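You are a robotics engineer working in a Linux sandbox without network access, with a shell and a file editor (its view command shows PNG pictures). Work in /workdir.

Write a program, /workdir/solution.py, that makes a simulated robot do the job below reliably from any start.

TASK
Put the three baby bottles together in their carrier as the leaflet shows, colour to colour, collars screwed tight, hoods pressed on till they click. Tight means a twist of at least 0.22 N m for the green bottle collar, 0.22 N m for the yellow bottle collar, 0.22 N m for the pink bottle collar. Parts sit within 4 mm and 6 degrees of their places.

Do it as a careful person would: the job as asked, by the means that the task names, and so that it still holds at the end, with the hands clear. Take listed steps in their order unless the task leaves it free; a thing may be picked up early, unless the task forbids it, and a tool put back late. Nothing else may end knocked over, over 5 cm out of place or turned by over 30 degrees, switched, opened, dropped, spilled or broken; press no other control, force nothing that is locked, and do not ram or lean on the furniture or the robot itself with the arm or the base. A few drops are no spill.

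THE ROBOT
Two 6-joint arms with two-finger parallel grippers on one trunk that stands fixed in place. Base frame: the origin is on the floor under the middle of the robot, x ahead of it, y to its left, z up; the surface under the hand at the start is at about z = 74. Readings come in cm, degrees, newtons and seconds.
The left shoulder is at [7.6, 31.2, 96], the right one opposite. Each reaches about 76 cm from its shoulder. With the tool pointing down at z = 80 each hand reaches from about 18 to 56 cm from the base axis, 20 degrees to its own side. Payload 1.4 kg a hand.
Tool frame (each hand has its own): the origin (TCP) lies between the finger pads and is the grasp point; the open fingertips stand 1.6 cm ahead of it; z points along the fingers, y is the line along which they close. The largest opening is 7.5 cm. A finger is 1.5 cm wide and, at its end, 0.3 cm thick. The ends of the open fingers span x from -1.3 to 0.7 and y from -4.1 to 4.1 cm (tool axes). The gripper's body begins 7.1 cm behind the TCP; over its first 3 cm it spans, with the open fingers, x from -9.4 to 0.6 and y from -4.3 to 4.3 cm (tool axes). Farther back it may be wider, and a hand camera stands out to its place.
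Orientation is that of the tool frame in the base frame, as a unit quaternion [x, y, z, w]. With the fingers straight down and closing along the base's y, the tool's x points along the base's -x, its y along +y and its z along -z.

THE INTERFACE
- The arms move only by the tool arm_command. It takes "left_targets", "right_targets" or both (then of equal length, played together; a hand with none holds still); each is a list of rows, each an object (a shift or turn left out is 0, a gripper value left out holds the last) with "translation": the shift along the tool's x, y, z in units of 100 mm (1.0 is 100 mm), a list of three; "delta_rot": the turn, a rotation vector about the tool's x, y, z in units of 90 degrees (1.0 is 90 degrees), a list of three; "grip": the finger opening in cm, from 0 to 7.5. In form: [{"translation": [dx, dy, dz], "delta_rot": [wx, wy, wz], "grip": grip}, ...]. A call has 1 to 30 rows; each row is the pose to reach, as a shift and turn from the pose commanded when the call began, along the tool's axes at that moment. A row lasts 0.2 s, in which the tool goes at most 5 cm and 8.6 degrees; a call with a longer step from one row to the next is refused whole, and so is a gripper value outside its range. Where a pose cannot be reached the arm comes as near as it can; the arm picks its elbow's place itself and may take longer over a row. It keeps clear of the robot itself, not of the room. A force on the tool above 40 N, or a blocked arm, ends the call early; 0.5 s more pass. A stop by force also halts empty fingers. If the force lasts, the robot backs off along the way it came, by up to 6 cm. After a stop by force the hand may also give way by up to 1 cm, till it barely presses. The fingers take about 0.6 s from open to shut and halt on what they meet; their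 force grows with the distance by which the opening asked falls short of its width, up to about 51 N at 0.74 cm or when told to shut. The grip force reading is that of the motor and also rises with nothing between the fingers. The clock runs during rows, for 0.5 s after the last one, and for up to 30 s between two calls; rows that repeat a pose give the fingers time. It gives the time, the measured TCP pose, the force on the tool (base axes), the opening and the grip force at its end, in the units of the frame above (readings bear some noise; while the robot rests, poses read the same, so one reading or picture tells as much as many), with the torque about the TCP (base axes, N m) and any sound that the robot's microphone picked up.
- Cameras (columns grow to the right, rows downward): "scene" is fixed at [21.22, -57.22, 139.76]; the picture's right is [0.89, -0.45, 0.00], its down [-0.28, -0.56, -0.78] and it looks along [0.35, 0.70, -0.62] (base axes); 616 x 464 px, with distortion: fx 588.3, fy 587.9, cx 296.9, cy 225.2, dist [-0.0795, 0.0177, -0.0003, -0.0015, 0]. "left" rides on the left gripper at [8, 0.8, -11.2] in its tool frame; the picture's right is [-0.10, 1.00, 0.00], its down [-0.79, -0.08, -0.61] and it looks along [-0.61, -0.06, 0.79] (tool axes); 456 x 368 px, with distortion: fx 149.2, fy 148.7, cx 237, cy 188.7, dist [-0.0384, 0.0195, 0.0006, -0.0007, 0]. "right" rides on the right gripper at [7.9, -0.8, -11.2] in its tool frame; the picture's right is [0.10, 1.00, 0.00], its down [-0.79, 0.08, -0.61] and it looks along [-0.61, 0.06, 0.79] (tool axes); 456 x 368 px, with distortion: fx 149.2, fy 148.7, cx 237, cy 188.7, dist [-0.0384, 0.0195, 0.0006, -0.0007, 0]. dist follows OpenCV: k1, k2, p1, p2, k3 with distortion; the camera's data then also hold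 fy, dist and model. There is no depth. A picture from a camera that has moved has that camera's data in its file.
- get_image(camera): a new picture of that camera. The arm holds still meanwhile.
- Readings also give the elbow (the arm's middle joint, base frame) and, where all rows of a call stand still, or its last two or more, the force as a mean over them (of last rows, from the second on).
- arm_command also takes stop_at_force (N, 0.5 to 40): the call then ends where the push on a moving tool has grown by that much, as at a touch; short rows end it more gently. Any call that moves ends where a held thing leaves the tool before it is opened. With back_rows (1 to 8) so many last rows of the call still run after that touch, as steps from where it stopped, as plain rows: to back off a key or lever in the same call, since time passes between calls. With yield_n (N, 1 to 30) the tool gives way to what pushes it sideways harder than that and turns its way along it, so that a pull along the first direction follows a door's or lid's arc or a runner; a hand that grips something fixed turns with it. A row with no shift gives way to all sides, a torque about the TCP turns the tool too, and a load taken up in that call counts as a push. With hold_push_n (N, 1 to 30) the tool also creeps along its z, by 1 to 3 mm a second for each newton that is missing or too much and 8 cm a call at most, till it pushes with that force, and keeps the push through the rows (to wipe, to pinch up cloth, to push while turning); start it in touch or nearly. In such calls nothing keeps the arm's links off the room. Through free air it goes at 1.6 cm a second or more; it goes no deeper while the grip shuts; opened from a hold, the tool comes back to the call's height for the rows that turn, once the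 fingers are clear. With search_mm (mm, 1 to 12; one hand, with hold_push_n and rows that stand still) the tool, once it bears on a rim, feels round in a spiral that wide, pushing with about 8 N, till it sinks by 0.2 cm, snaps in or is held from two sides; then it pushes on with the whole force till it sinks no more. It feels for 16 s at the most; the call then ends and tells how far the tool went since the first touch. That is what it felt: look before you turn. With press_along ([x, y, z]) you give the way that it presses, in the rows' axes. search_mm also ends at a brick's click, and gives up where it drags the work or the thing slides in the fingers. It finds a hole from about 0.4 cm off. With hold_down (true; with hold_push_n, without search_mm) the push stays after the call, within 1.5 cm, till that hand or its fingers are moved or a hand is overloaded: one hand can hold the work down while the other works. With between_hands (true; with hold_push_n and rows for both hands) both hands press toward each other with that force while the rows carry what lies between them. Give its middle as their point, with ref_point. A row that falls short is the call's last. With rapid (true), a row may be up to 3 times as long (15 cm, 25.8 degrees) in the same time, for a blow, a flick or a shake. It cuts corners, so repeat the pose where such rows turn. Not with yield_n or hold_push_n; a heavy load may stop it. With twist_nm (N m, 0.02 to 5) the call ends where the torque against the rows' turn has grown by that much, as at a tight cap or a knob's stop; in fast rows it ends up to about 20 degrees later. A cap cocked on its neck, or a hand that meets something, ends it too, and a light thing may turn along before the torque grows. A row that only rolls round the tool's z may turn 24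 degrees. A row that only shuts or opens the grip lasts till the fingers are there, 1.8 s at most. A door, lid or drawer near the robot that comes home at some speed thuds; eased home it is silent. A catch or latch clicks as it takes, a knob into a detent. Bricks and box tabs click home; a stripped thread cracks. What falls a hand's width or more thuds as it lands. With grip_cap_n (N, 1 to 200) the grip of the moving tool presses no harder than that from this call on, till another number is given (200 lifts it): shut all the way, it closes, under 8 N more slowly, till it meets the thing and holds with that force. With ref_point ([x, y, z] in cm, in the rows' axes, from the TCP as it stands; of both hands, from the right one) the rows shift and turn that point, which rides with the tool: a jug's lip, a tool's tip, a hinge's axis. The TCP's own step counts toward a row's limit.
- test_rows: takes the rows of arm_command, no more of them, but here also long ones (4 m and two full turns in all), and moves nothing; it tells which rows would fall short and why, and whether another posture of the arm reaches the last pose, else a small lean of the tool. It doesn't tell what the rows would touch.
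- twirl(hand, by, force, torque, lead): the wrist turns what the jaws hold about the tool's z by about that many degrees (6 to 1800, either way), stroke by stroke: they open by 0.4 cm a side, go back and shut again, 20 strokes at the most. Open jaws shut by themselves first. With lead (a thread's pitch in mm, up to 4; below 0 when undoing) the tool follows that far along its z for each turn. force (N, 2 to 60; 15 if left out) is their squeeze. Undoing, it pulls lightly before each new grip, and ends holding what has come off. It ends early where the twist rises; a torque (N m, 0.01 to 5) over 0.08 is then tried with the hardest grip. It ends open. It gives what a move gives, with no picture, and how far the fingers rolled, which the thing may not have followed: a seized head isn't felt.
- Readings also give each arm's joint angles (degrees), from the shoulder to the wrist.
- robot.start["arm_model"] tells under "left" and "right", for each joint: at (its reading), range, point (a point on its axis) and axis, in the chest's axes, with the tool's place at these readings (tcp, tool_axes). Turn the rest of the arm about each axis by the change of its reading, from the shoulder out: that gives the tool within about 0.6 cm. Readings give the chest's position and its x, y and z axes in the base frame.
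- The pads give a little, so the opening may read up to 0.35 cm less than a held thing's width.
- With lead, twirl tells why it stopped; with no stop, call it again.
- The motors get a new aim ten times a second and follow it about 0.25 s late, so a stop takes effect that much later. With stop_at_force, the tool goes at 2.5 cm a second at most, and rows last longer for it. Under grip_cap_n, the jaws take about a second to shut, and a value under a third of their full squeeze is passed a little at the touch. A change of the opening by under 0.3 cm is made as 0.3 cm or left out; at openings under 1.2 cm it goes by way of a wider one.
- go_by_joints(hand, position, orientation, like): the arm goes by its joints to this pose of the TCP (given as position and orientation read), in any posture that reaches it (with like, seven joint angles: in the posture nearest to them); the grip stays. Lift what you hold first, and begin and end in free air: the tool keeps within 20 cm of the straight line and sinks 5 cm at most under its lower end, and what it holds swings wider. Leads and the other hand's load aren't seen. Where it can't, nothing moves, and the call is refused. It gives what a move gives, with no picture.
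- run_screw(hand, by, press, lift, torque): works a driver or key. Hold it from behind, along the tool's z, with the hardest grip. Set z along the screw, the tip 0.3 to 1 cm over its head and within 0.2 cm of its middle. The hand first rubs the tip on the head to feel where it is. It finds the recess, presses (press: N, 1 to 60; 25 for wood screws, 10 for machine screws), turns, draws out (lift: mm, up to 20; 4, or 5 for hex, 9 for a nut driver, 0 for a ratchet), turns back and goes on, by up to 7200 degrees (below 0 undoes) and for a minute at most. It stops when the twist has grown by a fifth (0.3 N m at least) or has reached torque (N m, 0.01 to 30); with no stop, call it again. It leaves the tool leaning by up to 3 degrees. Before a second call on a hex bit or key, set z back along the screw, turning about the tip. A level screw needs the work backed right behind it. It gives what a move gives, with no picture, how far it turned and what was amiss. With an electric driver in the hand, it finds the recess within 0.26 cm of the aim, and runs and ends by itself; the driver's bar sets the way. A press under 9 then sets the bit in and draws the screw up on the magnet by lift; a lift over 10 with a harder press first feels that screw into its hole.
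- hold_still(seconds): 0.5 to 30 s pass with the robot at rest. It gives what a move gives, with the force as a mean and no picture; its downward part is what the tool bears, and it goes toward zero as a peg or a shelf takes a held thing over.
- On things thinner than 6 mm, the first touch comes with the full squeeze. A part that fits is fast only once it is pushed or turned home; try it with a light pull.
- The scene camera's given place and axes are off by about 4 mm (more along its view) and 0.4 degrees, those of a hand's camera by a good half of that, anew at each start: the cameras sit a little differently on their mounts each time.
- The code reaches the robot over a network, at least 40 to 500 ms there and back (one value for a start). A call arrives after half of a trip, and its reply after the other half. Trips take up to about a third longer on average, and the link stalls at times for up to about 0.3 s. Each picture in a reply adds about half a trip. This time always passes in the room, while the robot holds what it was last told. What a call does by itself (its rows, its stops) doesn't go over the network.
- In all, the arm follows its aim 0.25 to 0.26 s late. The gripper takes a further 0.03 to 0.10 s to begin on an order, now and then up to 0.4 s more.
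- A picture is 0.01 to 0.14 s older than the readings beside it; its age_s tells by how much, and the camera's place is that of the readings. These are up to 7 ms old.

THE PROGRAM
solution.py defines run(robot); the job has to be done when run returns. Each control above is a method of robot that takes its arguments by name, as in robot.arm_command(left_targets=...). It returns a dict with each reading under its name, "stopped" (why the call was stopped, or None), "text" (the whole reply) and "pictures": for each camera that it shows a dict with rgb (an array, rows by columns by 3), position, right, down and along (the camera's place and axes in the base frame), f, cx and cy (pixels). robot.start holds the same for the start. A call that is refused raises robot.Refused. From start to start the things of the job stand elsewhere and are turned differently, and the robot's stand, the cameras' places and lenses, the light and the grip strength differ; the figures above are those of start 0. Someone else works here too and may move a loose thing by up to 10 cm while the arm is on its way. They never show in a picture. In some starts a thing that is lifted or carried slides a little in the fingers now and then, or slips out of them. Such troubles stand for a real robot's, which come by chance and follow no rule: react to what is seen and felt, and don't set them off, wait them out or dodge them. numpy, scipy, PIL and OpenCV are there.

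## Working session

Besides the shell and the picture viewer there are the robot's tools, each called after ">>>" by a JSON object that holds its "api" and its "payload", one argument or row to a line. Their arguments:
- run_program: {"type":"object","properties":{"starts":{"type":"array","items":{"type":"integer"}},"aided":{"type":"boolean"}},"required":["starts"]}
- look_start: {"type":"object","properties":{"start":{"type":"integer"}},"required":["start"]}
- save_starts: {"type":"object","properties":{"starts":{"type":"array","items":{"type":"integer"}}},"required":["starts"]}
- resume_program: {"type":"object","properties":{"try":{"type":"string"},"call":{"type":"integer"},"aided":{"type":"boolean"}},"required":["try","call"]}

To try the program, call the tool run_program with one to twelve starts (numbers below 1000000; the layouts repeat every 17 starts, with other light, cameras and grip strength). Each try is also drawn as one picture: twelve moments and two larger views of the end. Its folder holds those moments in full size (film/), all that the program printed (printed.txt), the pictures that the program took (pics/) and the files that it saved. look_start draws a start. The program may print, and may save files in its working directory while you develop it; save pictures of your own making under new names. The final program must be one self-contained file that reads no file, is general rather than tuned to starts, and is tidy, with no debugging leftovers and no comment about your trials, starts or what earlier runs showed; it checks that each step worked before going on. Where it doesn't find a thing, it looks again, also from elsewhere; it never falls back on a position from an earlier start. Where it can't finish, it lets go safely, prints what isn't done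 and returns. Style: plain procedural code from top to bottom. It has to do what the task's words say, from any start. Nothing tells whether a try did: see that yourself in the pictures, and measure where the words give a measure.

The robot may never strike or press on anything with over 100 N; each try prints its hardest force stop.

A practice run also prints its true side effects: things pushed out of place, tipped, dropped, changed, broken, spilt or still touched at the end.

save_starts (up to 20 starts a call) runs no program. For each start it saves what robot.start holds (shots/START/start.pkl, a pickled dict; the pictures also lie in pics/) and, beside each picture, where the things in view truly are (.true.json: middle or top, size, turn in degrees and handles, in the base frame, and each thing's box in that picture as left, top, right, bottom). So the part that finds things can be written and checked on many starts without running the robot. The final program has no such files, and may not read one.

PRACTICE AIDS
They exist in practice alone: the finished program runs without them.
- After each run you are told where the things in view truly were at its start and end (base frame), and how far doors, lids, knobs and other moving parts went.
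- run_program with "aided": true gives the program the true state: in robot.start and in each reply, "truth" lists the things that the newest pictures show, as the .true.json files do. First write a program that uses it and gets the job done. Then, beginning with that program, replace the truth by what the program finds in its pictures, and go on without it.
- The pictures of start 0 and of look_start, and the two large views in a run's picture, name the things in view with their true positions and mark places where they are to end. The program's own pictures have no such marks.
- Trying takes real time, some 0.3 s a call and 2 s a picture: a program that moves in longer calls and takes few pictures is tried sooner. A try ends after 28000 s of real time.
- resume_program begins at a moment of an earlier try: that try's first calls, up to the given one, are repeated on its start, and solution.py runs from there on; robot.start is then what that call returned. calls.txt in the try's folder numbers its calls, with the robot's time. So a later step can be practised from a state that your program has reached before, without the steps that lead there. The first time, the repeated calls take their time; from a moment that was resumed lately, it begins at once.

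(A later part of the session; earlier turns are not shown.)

```bash
cd /workdir && cat src/a_head.py src/b_est.py
```

```text
"""Put three baby bottles together in their carrier.

Every picture corrects one joint estimate of the parts' poses and of the arms' and cameras'
errors. Each part is then fetched, lined up over its seat by sight, set down and checked.
Lengths are in cm, forces in N, torques in N m and angles in degrees.
"""
import cv2
import numpy as np
from scipy import ndimage
from scipy.optimize import linear_sum_assignment
from scipy.spatial import ConvexHull
from scipy.spatial.transform import Rotation


class Record:
    """A plain bundle of named values."""

    def __init__(self, **fields):
        vars(self).update(fields)


# ---------------------------------------------------------------- the parts

TABLE = 74.0
COLOURS = ('green', 'yellow', 'pink')
STEPS = ('bottle', 'vent', 'teat', 'collar', 'hood')

# The coloured body of each part as (radius, height) corners, from foot to top.
PROFILE = {kind: np.array(corners, float) for kind, corners in {
    'ring': [(0, 2.8), (3.22, 2.8), (3.26, 3.8), (0, 3.8)],
    'bottle': [(0, 0), (2.31, 0), (2.67, .65), (2.7, 7.9), (0, 7.9)],
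    'vent': [(0, 0), (.4, 0), (.5, 5.4), (1.21, 6.55), (1.3, 7.75), (1.71, 8.6), (1.74, 9), (0, 9)],
    'teat': [(0, 0), (1.06, 0), (1.07, .4), (1.73, .44), (1.74, .7), (1.22, .72), (1.21, 1.6), (.64, 2.73),
             (.56, 3.9), (.38, 4.2), (0, 4.2)],
    'collar': [(0, 0), (2.34, 0), (2.33, 1.88), (2.08, 1.95), (2.05, 2.38), (1.8, 2.64), (0, 2.64)],
    'hood': [(0, 0), (2.25, 0), (2.24, 1.9), (2.08, 3.35), (1.72, 3.95), (0, 3.95)],
}.items()}
# The whole body, where it is more than the coloured one.
SOLID = {**PROFILE, 'ring': np.array([(0, 0), (3.26, 0), (3.26, 3.8), (0, 3.8)]),
         'bottle': np.array([(0, 0), (2.7, 0), (2.7, 8), (1.8, 9.5), (1.8, 11.2), (0, 11.2)])}
BORE = {'ring': 2.85, 'bottle': 2.5, 'collar': 1.2}
# The height of its foot and the slope of its axis when a part lies on its side.
LYING = {'bottle': (2.7, 0), 'vent': (.4, 9), 'teat': (1.87, -20), 'collar': (2.34, 0), 'hood': (2.25, 0)}
POCKET_FLOOR, STAND_FLOOR = 0.7, 0.8

# ---------------------------------------------------------------- the robot

SIDE = {'left': 1.0, 'right': -1.0}
JOINT_RANGE = np.array([(-148, 173), (-88, 118), (28, 175), (-88, 88), (2, 178), (-118, 118)], float)
UPPER_ARM, FOREARM, ELBOW_BEND, WRIST_LINK = 26.4, 25.222, 13.76, 7.4
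WRIST_TO_TCP = np.array([4.4, 0, 16.63])
COMPLIANCE = np.array([.14, .24, .14, 3, 3, 5.2])       # degrees per N m
PAD = np.array([-.2, 0, .8])                            # where the pads take hold, in the tool frame
OPEN = 7.5
UP, EYE = np.array([0, 0, 1.]), np.eye(3)


# ---------------------------------------------------------------- geometry

def unit(v):
    return v / np.maximum(np.linalg.norm(v, axis=-1, keepdims=True), 1e-9)


def ramp(x, low, high):
    return np.clip((x - low) / (high - low), 0, 1)


def angle_between(a, b):
    return np.degrees(np.arccos(np.clip(a @ b, -1, 1)))


def turn(vector):
    """The rotation about a vector whose length is the angle."""
    return cv2.Rodrigues(np.radians(np.asarray(vector, float)))[0]


def frame_about(axis, across=EYE[1]):
    """Axes with z along `axis` and y as near to `across` as can be."""
    y = unit(across - (across @ axis) * axis + 1e-6 * np.roll(across, 1))
    return np.column_stack([np.cross(y, axis), y, axis])


def lying_axes(kind, yaw):
    """The axes of a part that lies with its top toward `yaw`; y is level."""
    return turn([0, 0, yaw]) @ turn([0, 90 - LYING[kind][1], 0])


def is_upright(axes):
    return axes[2, 2] > .7


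def turns(points, axes):
    """Twists (columns, about the origin) of one degree about each axis through its point."""
    return np.radians(np.vstack([np.cross(points, axes).T, np.transpose(axes)]))


def motions(point, frame):
    """Twists of the shifts along a frame's axes and of the turns about them."""
    return np.hstack([np.vstack([frame, 0 * frame]), turns(point, frame.T)])


def displaced(point, frame, twist):
    return point + twist[:3] + np.cross(twist[3:], point), turn(np.degrees(twist[3:])) @ frame


def forward(hand, q):
    """The tool's position and axes at joint angles q, and each joint's place and axis."""
    side = SIDE[hand]
    swing = turn([0, 0, -side * q[0]])
    hinge = swing[:, 1]
    pitch = np.radians([q[1], q[1] + q[2] - ELBOW_BEND, q[1] + q[2] + q[3]])
    links = np.outer(np.sin(pitch), swing[:, 0]) + np.outer(np.cos(pitch), UP)
    root = np.array([6, 30 * side, 96.])
    shoulder = root + 2 * swing[:, 0]
    elbow, knuckle, wrist = shoulder + np.cumsum(links * [[UPPER_ARM], [FOREARM], [WRIST_LINK]], 0)
    pitched = swing @ turn([0, q[1] + q[2] + q[3], 0])
    frame = pitched @ turn([side * (90 - q[4]), 0, 0]) @ turn([0, 0, -side * q[5]])
    places = np.array([root, shoulder, elbow, knuckle, wrist, wrist])
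    axes = np.array([-side * UP, hinge, hinge, hinge, -side * pitched[:, 0], -side * frame[:, 2]])
    return wrist + frame @ WRIST_TO_TCP, frame, places, axes


def inverse(hand, position, frame):
    """Joint angles for a tool pose; the elbow comes out straight where it is too far."""
    side = SIDE[hand]
    wrist = position - frame @ WRIST_TO_TCP - [6, 30 * side, 96]
    swing = np.degrees(np.arctan2(wrist[1], wrist[0]))
    rest = turn([0, 0, -swing]) @ frame
    pitch = np.arctan2(rest[0, 2], rest[2, 2]) % (2 * np.pi)
    bank = np.degrees(np.arcsin(np.clip(-rest[1, 2], -1, 1)))
    rest = turn([-bank, 0, 0]) @ turn([0, -np.degrees(pitch), 0]) @ rest
    roll = np.degrees(np.arctan2(rest[1, 0], rest[0, 0]))
    out = np.hypot(wrist[0], wrist[1]) - 2 - WRIST_LINK * np.sin(pitch)
    up = wrist[2] - WRIST_LINK * np.cos(pitch)
    bend = np.arccos(np.clip((out ** 2 + up ** 2 - UPPER_ARM ** 2 - FOREARM ** 2) / (2 * UPPER_ARM * FOREARM), -1, 1))
    lift = np.degrees(np.arctan2(out, up) - np.arctan2(FOREARM * np.sin(bend), UPPER_ARM + FOREARM * np.cos(bend)))
    elbow = np.degrees(bend) + ELBOW_BEND
    return np.array([-side * swing, lift, elbow, np.degrees(pitch) - lift - elbow, 90 - side * bank, -side * roll])


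def tool_frame(yaw, lean):
    """The tool pointing down, its fingertips leaning by `lean` toward the direction `yaw`."""
    return turn([0, 0, yaw]) @ turn([0, 180 - lean, 0])


def hand_blocks(opening):
    """The hand as blocks between two rectangles (x0, x1, y0, y1, z) in the tool frame."""
    blocks = []
    for side in (-1, 1):
        cuts = [(back, .5, side * opening / 2, side * (opening / 2 + thick), z)
                for back, thick, z in ((-.8, .3, 1.6), (-3.5, 1.3, -2), (-9.5, 2.4, -5.5), (-9.5, 2.4, -7))]
        blocks += zip(cuts, cuts[1:])
    for box, low, high in (((-9.5, .6, -4.3, 4.3), -7, -12), ((-11.9, -1.7, -3.5, 3.5), -12, -25),
                           ((6.6, 10.4, -2.6, 2.6), -9.6, -13.4)):
        blocks.append(((*box, low), (*box, high)))
    return np.array(blocks, float)


def block_points(block, spacing):
    """Points over the surface of a block."""
    sizes = abs(block[:, 1] - block[:, 0]).max(), abs(block[:, 3] - block[:, 2]).max(), np.ptp(block, axis=0).max()
    grid = np.stack(np.meshgrid(*[np.linspace(0, 1, 2 + int(size / spacing)) for size in sizes]), -1).reshape(-1, 3)
    u, v, t = grid[(grid % 1 == 0).any(1)].T
    x0, x1, y0, y1, z = (block[0] + np.outer(t, block[1] - block[0])).T
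    return np.column_stack([x0 + u * (x1 - x0), y0 + v * (y1 - y0), z])


# ---------------------------------------------------------------- the estimate

# Spreads of an arm's errors: joint offsets, sag, tool offset, root offset and a wandering rest.
WANDER = np.array([.15, .15, .15, .35, .35, .35])
ARM_SPREAD = np.r_[.4, 1.2, 1.2, 1.5, 1.2, 1.5, .7, 1.2, .5, 2, [.25] * 3, .6, .6, 1.2, [.2] * 3, [.2] * 3, WANDER]
# Spreads of a camera's place, its axes and the shift of edges in its pictures (pixels).
HAND_CAMERA_SPREAD = np.r_[[.16] * 3, [.25] * 3, .25]
SCENE_CAMERA_SPREAD = np.r_[.4, .4, .7, [.4] * 3, .25]
# A part's unknowns are its shift (3), its tilt (2) and how far the fingers flatten it.
# These are the ways, and the spreads, by which they may change.
STANDING = np.array([.7, .7, 0, 0, 0])
ON_ITS_SIDE = np.array([0, .7, .7, 8, 0])
SEATED = np.array([.4, .4, .6, 12, 12])
SLIDING = np.array([.2, .06, .7, 1.2, 8])
UNEVEN = np.array([.03, .03, .03, .1, .1, 0])


def add_unknowns(job, spread):
    """Extend the estimate; returns the indices of the new unknowns."""
    first = len(job.mean)
    job.mean = np.r_[job.mean, np.zeros(len(spread))]
    job.cov = np.pad(job.cov, (0, len(spread)))
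    slots = np.arange(first, len(job.mean))
    loosen(job, slots, spread)
    return slots


def loosen(job, slots, spread):
    job.cov[slots, slots] += np.square(spread)


def reset(job, slots, spread):
    job.mean[slots] = job.cov[slots] = job.cov[:, slots] = 0
    loosen(job, slots, spread)


def pin(job, rows, misses, spread):
    """Take in that rows @ (a change of the estimate) should come to `misses`."""
    gain = job.cov @ rows.T @ np.linalg.inv(rows @ job.cov @ rows.T + np.diag(np.square(spread)))
    job.mean += gain @ misses
    job.cov -= gain @ rows @ job.cov


def read(job, reply):
    """Take in the readings; the wandering part of an arm's error fades as the arm moves."""
    for hand, arm in job.arms.items():
        q = inverse(hand, np.array(reply[hand + '_position']), Rotation.from_quat(reply[hand + '_orientation']).as_matrix())
        moved, arm.q = q - arm.q, q
        arm.opening = reply[hand + '_opening']
        arm.force, arm.torque = np.array(reply[hand + '_wrist_force']), np.array(reply[hand + '_torque'])
        keep, slots = np.exp(-np.abs(moved).max() / 40), arm.slots[-6:]
        job.mean[slots] *= keep
        job.cov[slots] *= keep
        job.cov[:, slots] *= keep
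        loosen(job, slots, WANDER * np.sqrt(1 - keep ** 2))


def arm_errors(hand, q):
    """The tool's pose as read at q, and the twist that each of the arm's errors adds."""
    position, frame, places, axes = forward(hand, q)
    joints = turns(places, axes)
    weight = np.cross(position - frame @ [3.5, 0, 11] - places, -UP)
    weight[1:3] += 1.2 * np.cross(places[3] - places[1:3], -UP)
    weight[1] += 1.2 * np.cross(places[2] - places[1], -UP)
    sag = joints[:, 1:5] * (weight * axes).sum(1)[1:5] / [50, 50, 5, 5]
    return position, frame, np.hstack([joints, sag, motions(position, frame), motions(places[0], EYE), motions(position, EYE)])


def tool_pose(job, hand, q=None):
    """Where the tool truly is at joint readings q (the present ones if left out)."""
    arm = job.arms[hand]
    position, frame, errors = arm_errors(hand, arm.q if q is None else q)
    return displaced(position, frame, errors @ job.mean[arm.slots])


def tool_twists(job, hand):
    """How the tool moves with each unknown; nothing moves for no hand."""
    twists = np.zeros((6, len(job.mean)))
    if hand:
        twists[:, job.arms[hand].slots] = arm_errors(hand, job.arms[hand].q)[2]
    return twists


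def joints_for(job, hand, position, frame):
    """The joint readings at which the tool truly has this pose."""
    q = inverse(hand, position, frame)
    for _ in range(2):
        read_position, read_frame, errors = arm_errors(hand, q)
        true_position, true_frame = displaced(read_position, read_frame, errors @ job.mean[job.arms[hand].slots])
        q = inverse(hand, position - true_position + read_position, read_frame @ true_frame.T @ frame)
    return q


def carrier_pose(job, hand):
    """The frame that a part's pose is kept in: the tool's if a hand holds it, else the base's."""
    return tool_pose(job, hand) if hand else (np.zeros(3), EYE)


def own_pose(job, part):
    """A part's foot and axes in the frame that it is kept in."""
    change = job.mean[part.slots]
    return part.origin + part.frame @ change[:3], turn(part.frame[:, :2] @ change[3:5]) @ part.frame


def part_pose(job, part):
    """A part's foot and axes in the base frame."""
    position, frame = carrier_pose(job, part.hand)
    foot, axes = own_pose(job, part)
    return position + frame @ foot, frame @ axes


def part_twists(job, part):
    twists = tool_twists(job, part.hand)
    twists[:, part.slots[:5]] = motions(*part_pose(job, part))[:, :5]
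    return twists


def restate(job, part, hand, foot, axis, twists):
    """Give a part this pose, which moves with the unknowns by these twists. From now on it is
    kept in this hand's frame, or with no hand in the base frame."""
    position, frame = carrier_pose(job, hand)
    axes = frame_about(axis, frame[:, 1])
    change = np.eye(len(job.mean))
    change[part.slots[:5]] = np.linalg.solve(motions(foot, axes), twists - tool_twists(job, hand))[:5]
    change[part.slots[5]] = 0
    job.cov = change @ job.cov @ change.T
    job.mean[part.slots] = 0
    part.hand, part.origin, part.frame = hand, frame.T @ (foot - position), frame.T @ axes


def hand_over(job, part, hand):
    foot, axes = part_pose(job, part)
    restate(job, part, hand, foot, axes[:, 2], part_twists(job, part))


def shake(job, part, spread):
    """Allow for the part having shifted, and tilted about the place where it is gripped."""
    effect = np.eye(5)
    if part.hand:
        effect[0, 4], effect[1, 3] = np.radians(GRIP[part.kind].height) * np.array([-1, 1])
    job.cov[np.ix_(part.slots[:5], part.slots[:5])] += effect @ np.diag(np.square(spread)) @ effect.T


def shake_carrier(job, spread):
    """Allow for the carrier having shifted and turned with all that is in it."""
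    targets = [target for target in job.targets.values() if target.known]
    feet, effect = np.array([part_pose(job, target)[0] for target in targets]), np.zeros((len(job.mean), 3))
    for target, foot in zip(targets, feet):
        moves = np.column_stack([EYE[0], EYE[1], np.cross(UP, foot - feet.mean(0)) / 10])
        effect[target.slots[:3]] = target.frame.T @ moves * spread
        shake(job, target, STANDING * min(spread, .1))
    job.cov += effect @ effect.T


def put_at(job, part, foot, axes, doubt=1):
    """Start the estimate of a part that rests on the table afresh."""
    part.hand, part.over, part.origin, part.frame, part.known = None, None, foot, axes, True
    part.play = STANDING if is_upright(axes) else ON_ITS_SIDE
    reset(job, part.slots, UNEVEN)
    shake(job, part, doubt * part.play)


def camera_pose(job, picture):
    """Where the camera of a picture just taken truly is, and how it moves with each unknown."""
    eye, axes = picture.given
    twists = tool_twists(job, picture.hand)
    if picture.hand:
        read_position, read_frame = forward(picture.hand, job.arms[picture.hand].q)[:2]
        position, frame = tool_pose(job, picture.hand)
        eye, axes = position + frame @ read_frame.T @ (eye - read_position), frame @ read_frame.T @ axes
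    mount = motions(eye, axes)
    twists[:, picture.slots[:6]] = mount
    return (*displaced(eye, axes, mount @ job.mean[picture.slots[:6]]), twists)
```

```bash
cd /workdir && cat src/c_vis.py
```

```text
# ---------------------------------------------------------------- pictures

def colour_maps(image):
    """How much each pixel looks like each colour, judged against the table's wood."""
    smooth = cv2.GaussianBlur(image, (0, 0), .6)
    logs = np.log(smooth + 8)
    red, blue = logs[..., 0] - logs[..., 1], logs[..., 2] - logs[..., 1]
    wood = (red > .1) & (red < .55) & (blue < -.22) & (blue > -.7) & (smooth[..., 1] > 60)
    if wood.sum() < 100:
        wood[:] = True
    red, blue = red - np.median(red[wood]), blue - np.median(blue[wood])
    light = smooth.max(-1) / max(np.median(smooth[wood][:, 1]), 1)
    lit = ramp(light, .2, .35)
    maps = {
        'green': ramp(-red, .28, .5) * ramp(blue + .35 * red, -.05, -.2) * lit,
        'pink': ramp(blue + .5 * red, .28, .45) * ramp(red, -.14, 0) * ramp(blue, .12, .3) * lit,
        'yellow': ramp(-blue - .6 * red, .15, .42) * ramp(red, -.42, -.3) * ramp(light, .3, .5),
        'blue': ramp(-red, .35, .55) * ramp(blue + .2 * red, .25, .42) * lit,
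        'white': ramp(blue - red, .15, .34) * ramp(np.hypot(red + .16, blue - .29), .36, .24) * ramp(light, .62, .85),
        'dark': ramp(light, .72, .58) * ramp(np.hypot(red + .18, blue - .33), .3, .2),
        'wood': ramp(np.hypot(red - .03, blue + .03), .2, .14) * ramp(light, .55, .7),
    }
    return {name: values.astype(np.float32) for name, values in maps.items()}


def project(picture, points):
    """Pixels of points; those far off the camera's axis land outside the picture."""
    local = (points - picture.eye) @ picture.axes
    depth = np.maximum(local[..., 2], .05 * np.abs(local).sum(-1) + 1e-6)
    x, y = local[..., 0] / depth, local[..., 1] / depth
    k1, k2, p1, p2, k3 = picture.distortion
    r2 = x * x + y * y
    gain = 1 + np.minimum(r2, 4) * (k1 + np.minimum(r2, 4) * (k2 + np.minimum(r2, 4) * k3))
    return picture.centre + picture.focal * np.stack([x * gain + 2 * p1 * x * y + p2 * (r2 + 2 * x * x),
                                                      y * gain + 2 * p2 * x * y + p1 * (r2 + 2 * y * y)], -1)


def sample(image, pixels):
    """Interpolated values at a row or a grid of pixels; zero outside the picture."""
    if not pixels.size:
        return np.zeros(pixels.shape[:-1] + image.shape[2:])
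    grid = np.ascontiguousarray(pixels, np.float32).reshape(len(pixels), -1, 2)
    return cv2.remap(image, grid, None, cv2.INTER_LINEAR).reshape(pixels.shape[:-1] + image.shape[2:])


def robot_bodies(job, camera):
    """Corner points of the robot's convex bodies, but for the camera that is looking."""
    bodies = [block_points(np.array([(-8, 15.5, -42, 42, 84), (-8, 15.5, -42, 42, 87)], float), 99)]
    for hand, arm in job.arms.items():
        position, frame = tool_pose(job, hand)
        blocks = hand_blocks(arm.opening)
        bodies += [position + block_points(block, 99) @ frame.T for block in (blocks[:-1] if hand == camera else blocks)]
        places = forward(hand, arm.q)[2]
        for start, end in zip(places[1:4], places[2:5]):
            bodies.append(np.vstack([place + 4.5 * np.vstack([EYE, -EYE]) for place in (start, end)]))
    return bodies


def free_depth(job, picture):
    """For each pixel, how far one sees before the robot or something big and dark is in the way."""
    height, width = picture.image.shape[:2]
    pixels = np.stack(np.meshgrid(np.arange(1, width, 3.), np.arange(1, height, 3.)), -1)
    flat = cv2.undistortPoints(((pixels - picture.centre) / picture.focal).reshape(-1, 1, 2), EYE, picture.distortion)
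    rays = unit(np.c_[flat[:, 0], np.ones(len(flat))] @ picture.axes.T).astype(np.float32)
    depth = np.full(len(rays), 999, np.float32)
    for corners in robot_bodies(job, picture.hand):
        planes = np.unique(ConvexHull(corners - picture.eye).equations.round(4), axis=0).astype(np.float32)
        slope = planes[:, :3] @ rays.T + 1e-9
        crossing = -planes[:, 3:] / slope
        enter, leave = np.where(slope < 0, crossing, 0).max(0), np.where(slope > 0, crossing, 999).min(0)
        depth = np.where((enter > 0) & (enter < leave), np.minimum(depth, enter), depth)
    depth = cv2.resize(depth.reshape(pixels.shape[:2]), None, fx=3, fy=3, interpolation=cv2.INTER_NEAREST)
    depth = cv2.copyMakeBorder(depth, 0, 3, 0, 3, cv2.BORDER_REPLICATE)[:height, :width]
    patches = ndimage.label(cv2.morphologyEx(picture.maps['dark'], cv2.MORPH_OPEN, np.ones((5, 5))) > .5)[0]
    depth[(patches > 0) & (np.bincount(patches.ravel())[patches] > 2500)] = 0
    return cv2.erode(depth, np.ones((5, 5)), borderValue=0)


def take_picture(job, camera):
    shot = job.robot.get_image(camera=camera)['pictures'][camera]
    left, _, right = np.linalg.svd(np.array([shot['right'], shot['down'], shot['along']], float).T)
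    image = shot['rgb'].astype(np.float32)
    picture = Record(hand=camera if camera in SIDE else None, slots=job.cameras[camera], image=image,
                     maps=colour_maps(image), given=(np.array(shot['position'], float), left @ right),
                     focal=np.array([shot['f'], shot['fy']]), centre=np.array([shot['cx'], shot['cy']]),
                     distortion=np.array(shot['dist'], float))
    picture.eye, picture.axes, _ = camera_pose(job, picture)
    picture.depth = free_depth(job, picture)
    return picture


def in_view(picture, points):
    return sample(picture.depth, project(picture, points)) > np.linalg.norm(points - picture.eye, axis=-1)


# ---------------------------------------------------------------- outlines

# By how many pixels a whole outline may be found shifted (two ways) or swollen.
OUTLINE_SPREAD = np.array([.17, .17, .45])


def ray_hits(profile, foot, axis, eye, points):
    """How far each ray from the eye through a point runs till it meets a round body."""
    rays, start = unit(points - eye), eye - foot
    rise = rays @ axis + 1e-9
    across, off = rays - np.outer(rise, axis), start - (start @ axis) * axis
    a, b, c = (across ** 2).sum(1) + 1e-9, across @ off, off @ off
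    root = np.sqrt(np.maximum(b * b - a * (c - profile[:, 0].max() ** 2), 0))
    ends = (profile[[0, -1], 1, None] - start @ axis) / rise
    near, far = np.maximum((-b - root) / a, ends.min(0)).clip(0), np.minimum((root - b) / a, ends.max(0))
    hit, distance = far > near, np.full(len(points), np.inf)
    t = near[hit, None] + (far - near)[hit, None] * np.linspace(.01, .99, 24)
    radius = np.interp(start @ axis + rise[hit, None] * t, profile[1:-1, 1], profile[1:-1, 0])
    distance[hit] = np.where(c + 2 * b[hit, None] * t + a[hit, None] * t * t < radius ** 2, t, np.inf).min(1)
    return distance


def arc(radius, height, start, end, sense, spacing):
    """Outline rows (radius, height, bearing, tangent) along part of a circle."""
    count = int(round((end - start) * radius / spacing))
    return [(radius, height, start + (end - start) * (i + .5) / count, 0, 0, sense) for i in range(count)]


def outline(kind, foot, axis, eye, spacing):
    """Points on the edges of a part's colour as seen from the eye, their normals out of the colour,
    and which of them lie on the rim of its bore."""
    profile = PROFILE[kind]
    axes = frame_about(axis, np.cross(axis, unit(eye - foot)))
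    out, _, above = view = (eye - foot) @ axes
    step = np.diff(profile, axis=0)
    facing = (profile[:-1, 0] * step[:, 1] + step[:, 0] * (above - profile[:-1, 1])) / (np.maximum(step[:, 1], 1e-6) * (out + 1e-6))
    limb = np.arccos(np.clip(facing, -1, 1))
    rows, last = [], len(step) - (kind == 'bottle')
    for i in range(last):
        count = max(1, int(round(np.hypot(*step[i]) / spacing))) * (abs(facing[i]) < 1)
        rows += [(*(profile[i] + step[i] * (k + .5) / count), limb[i], *unit(step[i]), 0) for k in range(count)]
        if i + 1 < last:
            rows += arc(*profile[i + 1], limb[i], limb[i + 1], 1, min(spacing, profile[i + 1, 0] / 3))
    outer, top = len(rows), profile[-1, 1]
    if kind == 'bottle' and out > 3.5:
        rows += arc(BORE[kind], top, 0, .85 * limb[-2], -1, spacing)
    if kind == 'collar' and above > top + .25 * out:
        rows += arc(BORE[kind], top, 0, 1.5, -1, spacing)
    if kind == 'ring':
        rows += arc(BORE[kind], top, 0, 1.3, -1, spacing) + arc(BORE[kind], profile[0, 1], 1.9, np.pi, -1, spacing) * int(above > .5 * out)
    radius, height, bearing, outward, upward, around = np.reshape(rows, (-1, 6)).T
    cos, sin = np.cos(bearing), np.sin(bearing)
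    points = np.c_[radius * cos, radius * sin, height]
    normals = unit(np.cross(points - view, np.c_[outward * cos - around * sin, outward * sin + around * cos, upward]))
    inner = np.arange(len(rows)) >= outer
    keep = np.isinf(ray_hits(profile, 0 * UP, UP, view, points + .08 * normals)) | inner
    if kind == 'vent' and axis[2] > .7:  # low down, the stand hides it
        keep &= foot[2] + height > TABLE + 6.2
    points, normals = (np.vstack([half[keep], half[keep] * [1, -1, 1]]) @ axes.T for half in (points, normals))
    return foot + points, normals, np.tile(inner[keep], 2)


def point_spacing(picture, place):
    return max(.2, 2 * np.linalg.norm(place - picture.eye) / picture.focal[0])


def unhidden(picture, pieces, points, inner, colour, own=None):
    """Which points neither lie behind another piece nor blend with one of their colour."""
    clear, distance = np.ones(len(points), bool), np.linalg.norm(points - picture.eye, axis=1)
    middle = unit((points - picture.eye).sum(0))
    for piece in pieces:
        offset = piece.foot + 4 * piece.axis - picture.eye
        if piece is not own and np.linalg.norm(offset - (offset @ middle) * middle) < 12:
            clear &= ray_hits(SOLID[piece.kind] * [1.06, 1], piece.foot, piece.axis, picture.eye, points) > distance
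            if piece.colour == colour:
                clear &= np.isinf(ray_hits(PROFILE[piece.kind] * [1.06, 1], piece.foot, piece.axis, picture.eye, points)) | inner
    return clear


def pieces_at(part, foot, axes):
    """The single pieces of a part at this pose; a partly built bottle has several."""
    return [Record(part=part, kind=kind, colour=colour, foot=foot + lift * axes[:, 2], axis=axes[:, 2], across=axes[:, 1])
            for kind, (colour, lift) in part.pieces.items()]


def pieces_of(job, parts):
    return [piece for part in parts for piece in pieces_at(part, *part_pose(job, part))]


def find_edges(picture, colour, points, normals, reach):
    """Pixels from each point to the colour's edge along its normal, how clear that edge is, and its way."""
    pixels = project(picture, points)
    way = (project(picture, points + .02 * normals) - pixels) / .02
    scale = np.linalg.norm(way, axis=1)
    way /= scale[:, None]
    steps = np.arange(-reach - 2, reach + 2.01, .5)
    total = np.cumsum(sample(picture.maps[colour], pixels[:, None] + steps[:, None] * way[:, None]), 1)
    total = np.pad(total, ((0, 0), (1, 0)))
    drop, steps = (total[:, 4:-5] - total[:, :-9] - total[:, 9:] + total[:, 5:-4]) / 4, steps[4:-4]
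    best = np.argmax(drop * (1 - .4 * (steps / reach) ** 2), 1)
    offset = steps[best]
    for _ in range(2):
        shades = sample(picture.image, pixels[:, None] + (offset[:, None] + np.arange(-2.25, 2.3, .5))[..., None] * way[:, None])
        inside, outside = shades[:, :2].mean(1), shades[:, -2:].mean(1)
        grey = unit(inside + outside)
        contrast = inside - outside - .7 * grey * ((inside - outside) * grey).sum(1, keepdims=True)
        share = ((shades[:, 2:-2] - outside[:, None]) * contrast[:, None]).sum(2) / np.maximum(((inside - outside) * contrast).sum(1), 1)[:, None]
        offset = offset + np.clip((share.clip(-.15, 1.15).sum(1) - 3) / 2, -1, 1)
    clarity = ramp(drop[np.arange(len(best)), best], .25, .55) * ramp(np.linalg.norm(contrast, axis=1), 4, 14)
    return offset, clarity, way, scale


def measure_piece(job, picture, pieces, piece, twists, reach):
    """Edge offsets of one piece and how they depend on the unknowns, or None if it is out of view."""
    if not in_view(picture, piece.foot + np.outer(PROFILE[piece.kind][:, 1], piece.axis) + 2 * np.vstack([EYE, -EYE])[:, None]).any():
        return None
    points, normals, inner = outline(piece.kind, piece.foot, piece.axis, picture.eye, point_spacing(picture, piece.foot))
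    sideways = (points - piece.foot) @ piece.across
    points = points - np.outer(sideways * job.mean[piece.part.slots[5]], piece.across)
    shown = in_view(picture, points) & unhidden(picture, pieces, points, inner & (piece.kind != 'ring'), piece.colour, piece)
    if piece.kind in ('collar', 'hood') and angle_between(unit(picture.eye - piece.foot), piece.axis) > 36:
        shown &= (points - piece.foot) @ piece.axis < PROFILE[piece.kind][-1, 1] - .05  # seen aslant, the top shines
    if shown.sum() < 5:
        return None
    points, normals, sideways = points[shown], normals[shown], sideways[shown]
    offset, clarity, way, scale = find_edges(picture, piece.colour, points, normals, reach)
    rows = scale[:, None] * (np.c_[normals, np.cross(points, normals)] @ twists)
    rows[:, piece.part.slots[5]] = -scale * sideways * (normals @ piece.across)
    rows[:, picture.slots[6]] = piece.colour != 'white'
    offset -= rows[:, picture.slots[6]] * job.mean[picture.slots[6]]
    return Record(piece=piece, points=points, normals=normals, scale=scale, inner=inner[shown],  #DEV
                  rows=rows, offset=offset, clarity=clarity, bias=np.c_[way, np.ones(len(way))])


def pixel_doubt(job, picture, part, twists):
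    """By about how many pixels the part may lie off its expected place in the picture."""
    foot, axes = part_pose(job, part)
    middle = foot + 3 * axes[:, 2]
    rows = (twists[:3] + np.cross(twists[3:].T, middle).T) * picture.focal[0] / np.linalg.norm(middle - picture.eye)
    return np.sqrt(np.trace(rows @ job.cov @ rows.T))


def track(job, picture, widest=14):
    """Correct the estimate by a picture, from coarse to fine; tells each part how it was seen."""
    parts = [part for part in job.parts if part.known and not part.doubted]
    start, information, sightings = job.mean.copy(), 0 * job.cov, []
    identity = np.eye(len(start))
    for reach in [level for level in (14, 9, 6, 4, 3, 2) if level <= widest]:
        picture.eye, picture.axes, camera_twists = camera_pose(job, picture)
        twists = {part: part_twists(job, part) - camera_twists for part in parts}
        needs = {part: max(3, 2.5 * pixel_doubt(job, picture, part, twists[part])) for part in parts}
        if reach > 1.6 * max(needs.values(), default=0):
            continue
        pieces = pieces_of(job, parts)
        sightings = [measure_piece(job, picture, pieces, piece, twists[piece.part], min(reach, np.ceil(needs[piece.part])))
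                     for piece in pieces if piece.kind != 'ring' or len(piece.part.pieces) == 1]
        sightings, change = [s for s in sightings if s], 0 * start
        for round_ in range(4):
            information, pull = 0 * job.cov, 0 * start
            for s in sightings:
                misfit = (s.offset - s.rows @ change) / max(.6, reach / (2 + round_))
                weight = s.clarity / (1 + misfit ** 2) / (.25 * max(1, len(misfit) / 30))
                used = np.flatnonzero(s.rows.any(0))
                rows = np.c_[s.rows[:, used], s.offset]
                shared = s.bias.T @ (rows * weight[:, None])
                block = rows.T @ (rows * weight[:, None]) - shared.T @ np.linalg.solve(s.bias.T @ (s.bias * weight[:, None]) + np.diag(OUTLINE_SPREAD ** -2), shared)
                information[np.ix_(used, used)] += block[:-1, :-1]
                pull[used] += block[:-1, -1]
            change = np.linalg.solve(identity + job.cov @ information, job.cov @ pull + start - job.mean)
        job.mean += change
    cov = np.linalg.solve(identity + job.cov @ information, job.cov)
    job.cov = (cov + cov.T) / 2
    picture.eye, picture.axes, _ = camera_pose(job, picture)
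    for part in job.parts:
        mine = [s for s in sightings if s.piece.part is part and s.piece.colour == part.colour]
        matches = np.concatenate([[]] + [s.clarity * (abs(s.offset - s.rows @ change) < 1.1) for s in mine])
        part.shown, part.fit = len(matches), matches.sum() / max(len(matches), 1)
    return sightings


# ---------------------------------------------------------------- finding parts

GRID_STEP, CELL = .4, 10
GRID = np.stack(np.meshgrid(np.arange(14, 78, GRID_STEP), np.arange(-56, 68, GRID_STEP), indexing='ij'), -1)


def template_scores(picture, pieces, part, height, axes, wanted):
    """How well a part would match the picture with its middle over each wanted spot, and that view's weight."""
    axis, colour, half = axes[:, 2], picture.maps[part.colour], PROFILE[part.kind][1:-1, 1].mean()
    middles = np.dstack([GRID, np.full(GRID.shape[:2], height + half * axis[2])])
    feet, rays = middles - half * axis, middles - picture.eye
    weights = ramp(picture.focal[0] / np.linalg.norm(rays, axis=-1), 1.2, 5) * in_view(picture, middles)
    if part.kind == 'bottle':  # seen from its top, it shows hardly any colour
        weights *= ramp(unit(rays) @ axis, -.97, -.8)
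    near_colour = sample(cv2.dilate(colour, np.ones((31, 31) if part.kind == 'ring' else (9, 9))), project(picture, middles))
    wanted, scores = wanted & (near_colour > .5) & (weights > 0), np.zeros(GRID.shape[:2])
    for corner in np.unique(np.argwhere(wanted) // CELL, axis=0) * CELL:
        spots = tuple((corner + np.argwhere(wanted[corner[0]:corner[0] + CELL, corner[1]:corner[1] + CELL])).T)
        centre = feet[spots].mean(0)
        spacing, own, edges = 1.5 * point_spacing(picture, centre), pieces_at(part, centre, axes), []
        for piece in own:
            if piece.colour == part.colour:
                points, normals, inner = outline(piece.kind, piece.foot, axis, picture.eye, spacing)
                edges.append([values[unhidden(picture, own, points, inner, part.colour, piece)] for values in (points, normals, inner)])
        points, normals, inner = map(np.concatenate, zip(*edges))
        if len(points) < 6:
            continue
        shown = unhidden(picture, pieces, points, inner, part.colour)
        points = points + (feet[spots] - centre)[:, None]
        shown = shown & in_view(picture, points)
        inside, outside = (sample(colour, project(picture, points + sense * max(.3, .5 * spacing) * normals)) for sense in (-1, 1))
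        scores[spots] = (inside * (1 - outside) * shown).sum(1) / np.maximum(shown.sum(1), .6 * len(normals))
        weights[spots] *= shown.mean(1) ** 2
        if part.kind == 'hood':  # unlike a collar, it has no hole
            scores[spots] *= .5 + .5 * sample(colour, project(picture, feet[spots][:, None] + np.outer([2, 2.6, 3.3], axis))).min(1)
        if list(part.pieces) == ['bottle']:  # unlike a hood, it has a bare neck
            scores[spots] *= 1 - .5 * sample(colour, project(picture, feet[spots][:, None] + np.outer([10.5, 11.2], axis))).min(1)
    return scores, weights


def attitudes(job, part):
    """The heights of its foot and the axes with which a part is sought."""
    fallen = part.doubted and part.kind in LYING and part not in job.targets.values()
    return [(part.rest, EYE)] + [(TABLE + LYING[part.kind][0], lying_axes(part.kind, yaw)) for yaw in range(0, 360 * fallen, 15)]


def part_scores(job, part, pictures, pieces, free):
    """How well a part matches all pictures in each of its attitudes at each free spot."""
    scores = []
    for height, axes in attitudes(job, part):
        views = [template_scores(picture, pieces, part, height, axes, free) for picture in pictures]
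        scores.append(sum(score * weight for score, weight in views) / np.maximum(sum(weight for _, weight in views), .4))
    return np.array(scores, np.float32)


def find(job, parts, pictures, threshold, near=None):
    """Search the table for these parts; those of one colour share its best spots out. Returns the poses found."""
    def within(place, distance):
        return np.linalg.norm(GRID - place[:2], axis=-1) < distance

    others = [part for part in job.parts if part.known and not part.doubted and part not in parts]
    pieces, found = pieces_of(job, others), {}
    free = job.room[(*(GRID - ROOM_CORNER[:2]).astype(int).transpose(2, 0, 1), 2)] > 0
    if near is not None:
        free &= within(near, 14)
    for part in others:
        if not part.hand:
            free &= ~within(part_pose(job, part)[0], 3)
    for colour in COLOURS + ('blue', 'white'):
        group = [part for part in parts if part.colour == colour]
        alike = {(part.kind, part.doubted): part for part in group}
        alike = {key: part_scores(job, part, pictures, pieces, free) for key, part in alike.items()}
        scores, zones = [alike[part.kind, part.doubted] for part in group], []
        left = np.max([0 * free] + [score.max(0) for score in scores], 0)
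        while left.max() > threshold and len(zones) < 8:
            zones.append(within(GRID[np.unravel_index(left.argmax(), left.shape)], 3.5) & (left > 0))
            left[zones[-1]] = 0
        table = np.reshape([[score[:, zone].max() for zone in zones] for score in scores], (len(group), len(zones)))
        for i, j in zip(*linear_sum_assignment(table * (table > threshold), maximize=True)):
            group[i].score = table[i, j]  #DEV
            if table[i, j] > threshold:
                attitude, *spot = np.unravel_index((scores[i] * zones[j]).argmax(), scores[i].shape)
                (height, axes), middle = attitudes(job, group[i])[attitude], GRID[tuple(spot)]
                found[group[i]] = np.r_[middle - PROFILE[group[i].kind][1:-1, 1].mean() * axes[:2, 2], height], axes
                free &= ~within(middle, 3.5)
    return found
```

```bash
cd /workdir && cat src/d_room.py src/e_move.py src/f_look.py
```

```text
# ---------------------------------------------------------------- room to move

ROOM_CORNER, ROOM_SIZE = np.array([0, -80, TABLE]), (100, 160, 40)
BOARD_SLOPE, BOARD_HEIGHT = 2.4, 28
# Upright discs (radius, height) that cover each kind of part.
COVER = {'ring': [(4.5, .8), (3.3, 3.8)],
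         'bottle': [(2.7, .5), (2.7, 3), (2.7, 6), (2.7, 8.7), (1.9, 11.2)],
         'vent': [(.5, 0), (.5, 2), (.5, 4), (1.3, 6.5), (1.75, 9)],
         'teat': [(1.75, .6), (1.2, 1.9), (.6, 4.15)],
         'collar': [(2.35, .3), (2.35, 2.6)],
         'hood': [(2.3, .3), (2.3, 2), (2.3, 4)]}
STAND_COVER = [(4.5, 1), (1, 5.5)]


def map_room(job, pictures):
    """Note where the bare table shows. Wide patches without it are taken for the wall
    (beyond the table's ends) or for something that leans back as the leaflet does."""
    cells = np.dstack([*np.indices(ROOM_SIZE[:2]), np.zeros(ROOM_SIZE[:2])]) + ROOM_CORNER
    wood, views = np.zeros(ROOM_SIZE[:2]), np.full(ROOM_SIZE[:2], 1e-6)
    for picture in pictures:
        weight = in_view(picture, cells) * unit(picture.eye - cells)[..., 2] ** 4
        wood += weight * sample(picture.maps['wood'], project(picture, cells))
        views += weight
    table = ndimage.binary_opening(wood / views > .4, np.ones((2, 2)))
    for part in job.parts:
        if part.known:
            table |= np.linalg.norm(cells - part_pose(job, part)[0], axis=-1) < 4.5
    wide = ndimage.binary_opening(np.pad(~table, 12, constant_values=True), np.ones((11, 11)))[12:-12, 12:-12]
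    behind = np.cumsum(wide & (np.cumsum(~wide, 0) > 8), 0)
    height = np.minimum(BOARD_SLOPE * np.cumsum(behind > 0, 0), BOARD_HEIGHT)
    height[:, ((~wide).sum(0) <= 8) & (cells[0, :, 1] > 0)] = 99
    job.room = ndimage.distance_transform_edt(np.arange(ROOM_SIZE[2]) >= height[..., None]) - .5


def obstacles(job, ignored=()):
    """Upright cylinders (x, y, radius, top) round all that rests on the table."""
    rows = [(x, y, radius, TABLE + top) for x, y, _ in job.sockets.values() for radius, top in STAND_COVER]
    resting = [part for part in job.parts if part.known and not part.hand and part not in ignored]
    for piece in pieces_of(job, resting):
        slant = np.hypot(*piece.axis[:2])
        for radius, height in COVER[piece.kind]:
            x, y, z = piece.foot + height * piece.axis
            rows.append((x, y, radius, z + radius * slant))
    return np.reshape(rows, (-1, 4))


def hand_points(job, opening, load=None):
    """Points over the hand and what it holds, in the tool frame."""
    points = [block_points(block, 1 if block[0, 4] > -3 else 2) for block in hand_blocks(opening)]
    if load:
        foot, axes = own_pose(job, load)
        bearings = np.linspace(0, 2 * np.pi, 12, endpoint=False)
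        circle = np.c_[np.cos(bearings), np.sin(bearings)] @ axes[:, :2].T
        points += [foot + height * axes[:, 2] + radius * circle for radius, height in [(COVER[load.kind][0][0], 0)] + COVER[load.kind]]
    return np.vstack(points)


def arm_points(job, hand, q, points):
    """These points of the hand, and some on the underside of the forearm, at joint readings q."""
    position, frame = tool_pose(job, hand, q)
    elbow, knuckle, wrist = forward(hand, q)[2][2:5]
    line = np.vstack([np.linspace(elbow, knuckle, 9)[3:], (knuckle + wrist) / 2])
    underside = line[:, None] + [(0, 0, -4), (3, 0, -2.5), (-3, 0, -2.5), (0, 3, -2.5), (0, -3, -2.5)]
    return np.vstack([position + points @ frame.T, *underside])


def clearance(job, points, cylinders):
    """The gap between these points and everything but the table's top, up to 4 cm."""
    cells = np.clip(np.round(points - ROOM_CORNER).astype(int), 0, np.array(ROOM_SIZE) - 1)
    gap = min(4, job.room[tuple(cells.T)].min())
    low, high = points.min(0), points.max(0)
    margin = cylinders[:, 2:3] + 4
    near = cylinders[(cylinders[:, 3] > low[2] - 4) & ((cylinders[:, :2] > low[:2] - margin) & (cylinders[:, :2] < high[:2] + margin)).all(1)]
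    if len(near):
        x, y, z = points[points[:, 2] < near[:, 3].max() + 4].T[:, :, None]
        gap = np.maximum(np.hypot(x - near[:, 0], y - near[:, 1]) - near[:, 2], z - near[:, 3]).min(initial=gap)
    return gap if low[2] > TABLE else min(gap, low[2] - TABLE)


def joint_slack(q):
    return min((q - JOINT_RANGE[:, 0]).min(), (JOINT_RANGE[:, 1] - q).min())


def own_clearance(hand, q):
    """How far the hand stays outside the zones that the robot keeps free round its plate and shoulder."""
    position, frame, places, _ = forward(hand, q)
    centres = np.vstack([position + np.array([(0, 0, 0), (-4.2, 0, -7.2), (6.1, 0, -11.8)]) @ frame.T, places[3:5]])
    radii = np.array([0, 3.1, 0, 3.6, 1.5])
    outside = np.c_[centres[:3, 0] - 20.8, abs(centres[:3, 2] - 85.6) - 1.6]
    plate = np.linalg.norm(outside.clip(0), axis=1) + outside.max(1).clip(None, 0) - radii[:3]
    shoulder = np.linalg.norm(centres - [6, 30 * SIDE[hand], 95.3], axis=1) - radii - 10.7
    return min(plate.min(), shoulder.min())


# ---------------------------------------------------------------- moving

PARKED = (24, 44, 99, 25, 5)        # x, y to the hand's own side, z, yaw and lean of an idle hand


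def pace(hand, start, end, stride):
    """Even steps from one set of joint angles to another, none longer than `stride` or twice as many degrees."""
    poses = [forward(hand, q)[:2] for q in np.linspace(start, end, 7)]
    longest = max(max(np.linalg.norm(p - p0), np.degrees(np.linalg.norm(cv2.Rodrigues(f0.T @ f)[0])) / 2)
                  for (p0, f0), (p, f) in zip(poses, poses[1:]))
    return list(np.linspace(start, end, 1 + max(1, int(np.ceil(6 * longest / stride))))[1:])


def command(job, hand, aims, opening=None, stride=3.3, rest=4, **options):
    """Send the arm through these joint aims and let it come to rest. A stop or a shortfall raises RuntimeError."""
    arm, aims = job.arms[hand], [np.clip(q, JOINT_RANGE[:, 0] + 1, JOINT_RANGE[:, 1] - 1) for q in aims]
    steps = [q for start, end in zip([arm.aim] + aims, aims) for q in pace(hand, start, end, stride)] + aims[-1:] * rest
    for first in range(0, len(steps), 30):
        position, frame = forward(hand, arm.aim)[:2]
        rows = []
        for q in steps[first:first + 30]:
            next_position, next_frame = forward(hand, q)[:2]
            rows.append({'translation': (frame.T @ (next_position - position) / 10).tolist(),
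                         'delta_rot': (Rotation.from_matrix(frame.T @ next_frame).as_rotvec(degrees=True) / 90).tolist()})
            if opening is not None:
                rows[-1]['grip'] = float(np.clip(opening, 0, OPEN))
        try:
            job.reply = job.robot.arm_command(**{hand + '_targets': rows}, **options)
        except job.robot.Refused as refusal:
            raise RuntimeError(f'the {hand} arm refused a move: {refusal}') from refusal
        read(job, job.reply)
        arm.aim, arm.asked = q, arm.asked if opening is None else opening
        job.snapped |= 'snap' in str(job.reply.get('heard'))
        if job.reply['stopped'] or 'out of reach' in job.reply['text']:
            arm.aim, arm.lead = arm.q.copy(), np.zeros(6)
            raise RuntimeError(f'the {hand} arm was stopped: {job.reply["stopped"] or "out of reach"}')


def move_joints(job, hand, goal, **options):
    """Move through free air, aiming ahead by as much as the soft joints have lately fallen short."""
    arm = job.arms[hand]
    command(job, hand, [goal + arm.lead], **options)
    arm.lead = np.clip(arm.lead + .6 * (goal - arm.q), -5, 5)


def nudge(job, hand, position, frame, stride=.5, **options):
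    move_joints(job, hand, joints_for(job, hand, position, frame), stride=stride, **options)


def settle(job, hand, position, frame, tolerance, point=PAD):
    """Nudge the tool till the given point of it is about where this pose would have it."""
    def miss():
        now_position, now_frame = tool_pose(job, hand)
        shift = position + frame @ point - now_position - now_frame @ point
        return max(np.linalg.norm(shift * [1, 1, .6]), tolerance * np.abs(frame - now_frame).max() / .03)

    for tries in range(6):
        if miss() < tolerance + .02 * tries:
            return
        nudge(job, hand, position, frame)
    if miss() > tolerance + .35:
        raise RuntimeError(f'the {hand} hand does not get into place')


def lower(job, hand, position, frame, heights):
    """Go down through these heights over a pose till something holds the tool up. Returns the height reached."""
    arm = job.arms[hand]
    for height in heights:
        lead = arm.lead
        nudge(job, hand, position + height * UP, frame)
        reached = tool_pose(job, hand)[0][2] - position[2]
        if reached > height + .33:
            arm.lead = lead
            break
    return reached


def press(job, hand, poses, force, **options):
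    """While in touch: go through these poses, but for their height, pushing straight down with this force."""
    height, aims = tool_pose(job, hand)[0][2], []
    for position, frame in poses:
        q = joints_for(job, hand, np.r_[position[:2], height], frame)
        read_position, _, places, axes = forward(hand, q)
        aims.append(q + job.arms[hand].lead + COMPLIANCE * (np.cross(axes, read_position - places) @ (-force * UP)) / 100)
    command(job, hand, aims, **{'stride': .5, 'rest': 1, **options})


def relax(job, hand):
    """Stop pushing."""
    command(job, hand, [job.arms[hand].q + job.arms[hand].lead], stride=.5, rest=0)


def withdraw(job, hand, way):
    """Rise a little, and go on along this way."""
    position, frame = tool_pose(job, hand)
    move_joints(job, hand, joints_for(job, hand, position + UP, frame), stride=.4, rest=2)
    move_joints(job, hand, joints_for(job, hand, position + UP + way, frame), stride=.8)


def set_fingers(job, hand, opening, force=None):
    command(job, hand, [job.arms[hand].aim], opening, rest=1, **({'grip_cap_n': force} if force else {}))


def held_by(job, hand):
    return next((part for part in job.parts if part.hand == hand), None)


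def route(job, hand, goal, points, cylinders):
    """Joint angles to pass through on the way to the goal: at most one lifted pose near each end."""
    def gap(q):
        if joint_slack(q) < 0 or own_clearance(hand, q) < .2:
            return -9
        placed = arm_points(job, hand, q, points)
        return min(clearance(job, placed, cylinders), placed[:, 2].min() - TABLE, 3 * own_clearance(hand, q))

    def lifted(q):
        position, frame = forward(hand, q)[:2]
        outward = unit((position - [6, 30 * SIDE[hand], 0]) * [1, 1, 0])
        shifts = [out * outward for out in (0, -5, 5, -10, 10)] + [(ahead, 0, 0) for ahead in (3, 6)]
        others = [inverse(hand, position + up * UP + shift, frame) for up in (.5, 3, 6, 10, 14, 18, 22) for shift in shifts]
        return [q] + [other for other in others if joint_slack(other) > 3 and own_clearance(hand, other) > 1]

    def length(a, b):
        return np.linalg.norm((a - b) * [.8, .8, .7, .3, .2, .1])

    def leg(a, b):
        key = a.tobytes() + b.tobytes()
        if key not in legs:
            legs[key] = 4
            for q in pace(hand, a, b, 2):
                legs[key] = min(legs[key], gap(q) + max([0] + [lack - .08 * length(q, end) for end, lack in lacks]))
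                if legs[key] < .5:
                    break
        return legs[key]

    start, legs = job.arms[hand].q, {}
    lacks = [(end, min(2.6 - gap(end), 5)) for end in (start, goal)]
    ends = lifted(goal)
    ways = sorted(((a, b) for a in lifted(start) for b in ends), key=lambda way: length(start, way[0]) + length(*way) + length(way[1], goal))
    best, best_gap = None, .5
    for a, b in ways:
        if leg(start, a) > best_gap and leg(b, goal) > best_gap and leg(a, b) > best_gap:
            best, best_gap = (a, b), min(leg(start, a), leg(b, goal), leg(a, b))
            if best_gap > 2.2:
                break
    if best is None:
        raise RuntimeError(f'the {hand} hand has no clear way')
    return [q for q in best if q is not start and q is not goal] + [goal]


def travel(job, hand, position, frame, opening=None):
    """Go round everything to a pose in free air; the other arm gets out of the way first."""
    other = 'left' if hand == 'right' else 'right'
    if job.working == other:
        park(job, other)
    job.working, arm, load = hand, job.arms[hand], held_by(job, hand)
    points = hand_points(job, max(arm.opening, opening or 0), load)
    for q in route(job, hand, joints_for(job, hand, position, frame), points, obstacles(job)):
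        move_joints(job, hand, q, opening=opening)
        if np.linalg.norm(forward(hand, q)[0] - forward(hand, arm.q)[0]) > .8:
            move_joints(job, hand, q)
    if load:
        shake(job, load, load.play / 6)


def view_pose(hand, x, y, z, yaw, lean):
    return np.array([x, SIDE[hand] * y, z], float), tool_frame(SIDE[hand] * yaw, lean)


def park(job, hand):
    travel(job, hand, *view_pose(hand, *PARKED))
    job.working = None


# ---------------------------------------------------------------- keeping watch

# Two rounds of poses, given as PARKED is, from which a hand's camera overlooks the table.
ROUNDS = ([PARKED, (36, 34, 100, 5, 22), (41, 10, 100, -15, 20), (29, 12, 100, -25, 0)],
          [(28, 32, 99, -10, 0), (42, 24, 99, -10, 30), (40, 2, 99, -35, 25), (27, 2, 99, -40, 5)])
DRIFT = np.array([.01, .01, 0, 0, 0])


def fits(part, bar):
    """Whether enough of a part's outline was to be seen in the last picture, and this share of it matched."""
    return part.shown >= 10 and part.fit >= bar


def misfits(part, bar):
    return part.shown >= 10 and part.fit < bar


def doubt(job, part):
    """Note that a part has to be sought; whatever is in the carrier goes with it."""
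    part.doubted = True
    if part in job.targets.values():
        for other in job.parts:
            other.doubted |= other.over is not None or other in job.targets.values()


def swing(job, part, angle):
    """Turn a held part in the fingers, about the line along which they close."""
    pivot, rotation = part.origin + GRIP[part.kind].height * part.frame[:, 2], turn([0, angle, 0])
    part.origin, part.frame = pivot + rotation @ (part.origin - pivot), rotation @ part.frame


def follow(job, part, picture, before):
    """Seek a part that is not where it was expected, first close by and then farther off.
    `before` is the estimate without this picture; it is returned with what was changed in it."""
    kept, fields, fit = (job.mean, job.cov), [dict(vars(other)) for other in job.parts], part.fit
    in_carrier, place = part in job.targets.values(), part_pose(job, part)[0]
    if in_carrier and any(fits(target, .6) for target in job.targets.values()):
        return before
    for guess in (0, 30, -30, 60, -60) if part.hand and part.kind != 'teat' else (0, 'afar')[:1 + (not part.hand)]:
        if guess == 'afar':
            pose = find(job, [part], [picture], .62, place).get(part)
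            if pose and in_carrier and np.linalg.norm(pose[0] - place) > 1.5:
                doubt(job, part)
            if not pose or in_carrier:
                break
        job.mean, job.cov = before[0].copy(), before[1].copy()
        if guess == 'afar':
            put_at(job, part, *pose, .2)
        elif in_carrier:
            shake_carrier(job, .7)
        else:
            swing(job, part, guess)
            shake(job, part, part.play)
        widened = job.mean.copy(), job.cov.copy()
        track(job, picture)
        if fits(part, max(.5, fit + .25)):
            return widened
        job.mean, job.cov = kept
        for other, values in zip(job.parts, fields):
            vars(other).update(values)
    return before


def look(job, camera):
    """Take a picture and correct the estimate by it."""
    picture = take_picture(job, camera)
    for part in job.parts:
        shake(job, part, part.play / 18 if part.hand else DRIFT)
    before = job.mean.copy(), job.cov.copy()
    track(job, picture)
    for part in job.parts:
        if misfits(part, .7 if part.hand and part.kind == 'vent' else .42) and not part.doubted:
            before = follow(job, part, picture, before)
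    for part in job.parts:
        part.seen |= fits(part, .3)
    picture.eye, picture.axes, _ = camera_pose(job, picture)
    return picture


def survey(job):
    """Look the table over with all cameras, and find afresh what is in doubt and all that might be
    taken for it. Returns the pictures."""
    colours = {part.colour for part in job.parts if part.doubted} & set(COLOURS)
    wanted = [part for part in job.parts if part.doubted or not part.known
              or part.colour in colours and not (part.hand or part.over or part in job.targets.values())]
    views, pictures = ROUNDS[job.surveys % 2], []
    job.surveys += 1
    for hand in SIDE:
        park(job, hand)
    for camera, view in [('scene', None)] + [(hand, view) for hand in SIDE for view in views]:
        if view:
            travel(job, camera, *view_pose(camera, *view))
        picture = look(job, camera)
        pictures.append((job.reply, picture))
        plain = find(job, [part for part in wanted if not part.known and not part.doubted], [picture], .75)
        for part, pose in plain.items():
            put_at(job, part, *pose)
        if plain:
            track(job, picture, 4)
    found = find(job, wanted, [picture for _, picture in pictures], .35)
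    for part in wanted:
        part.doubted = part not in found
        if part in found:
            put_at(job, part, *found[part], .2)
    for reply, picture in pictures:
        read(job, reply)
        track(job, picture)
    return [picture for _, picture in pictures]
```

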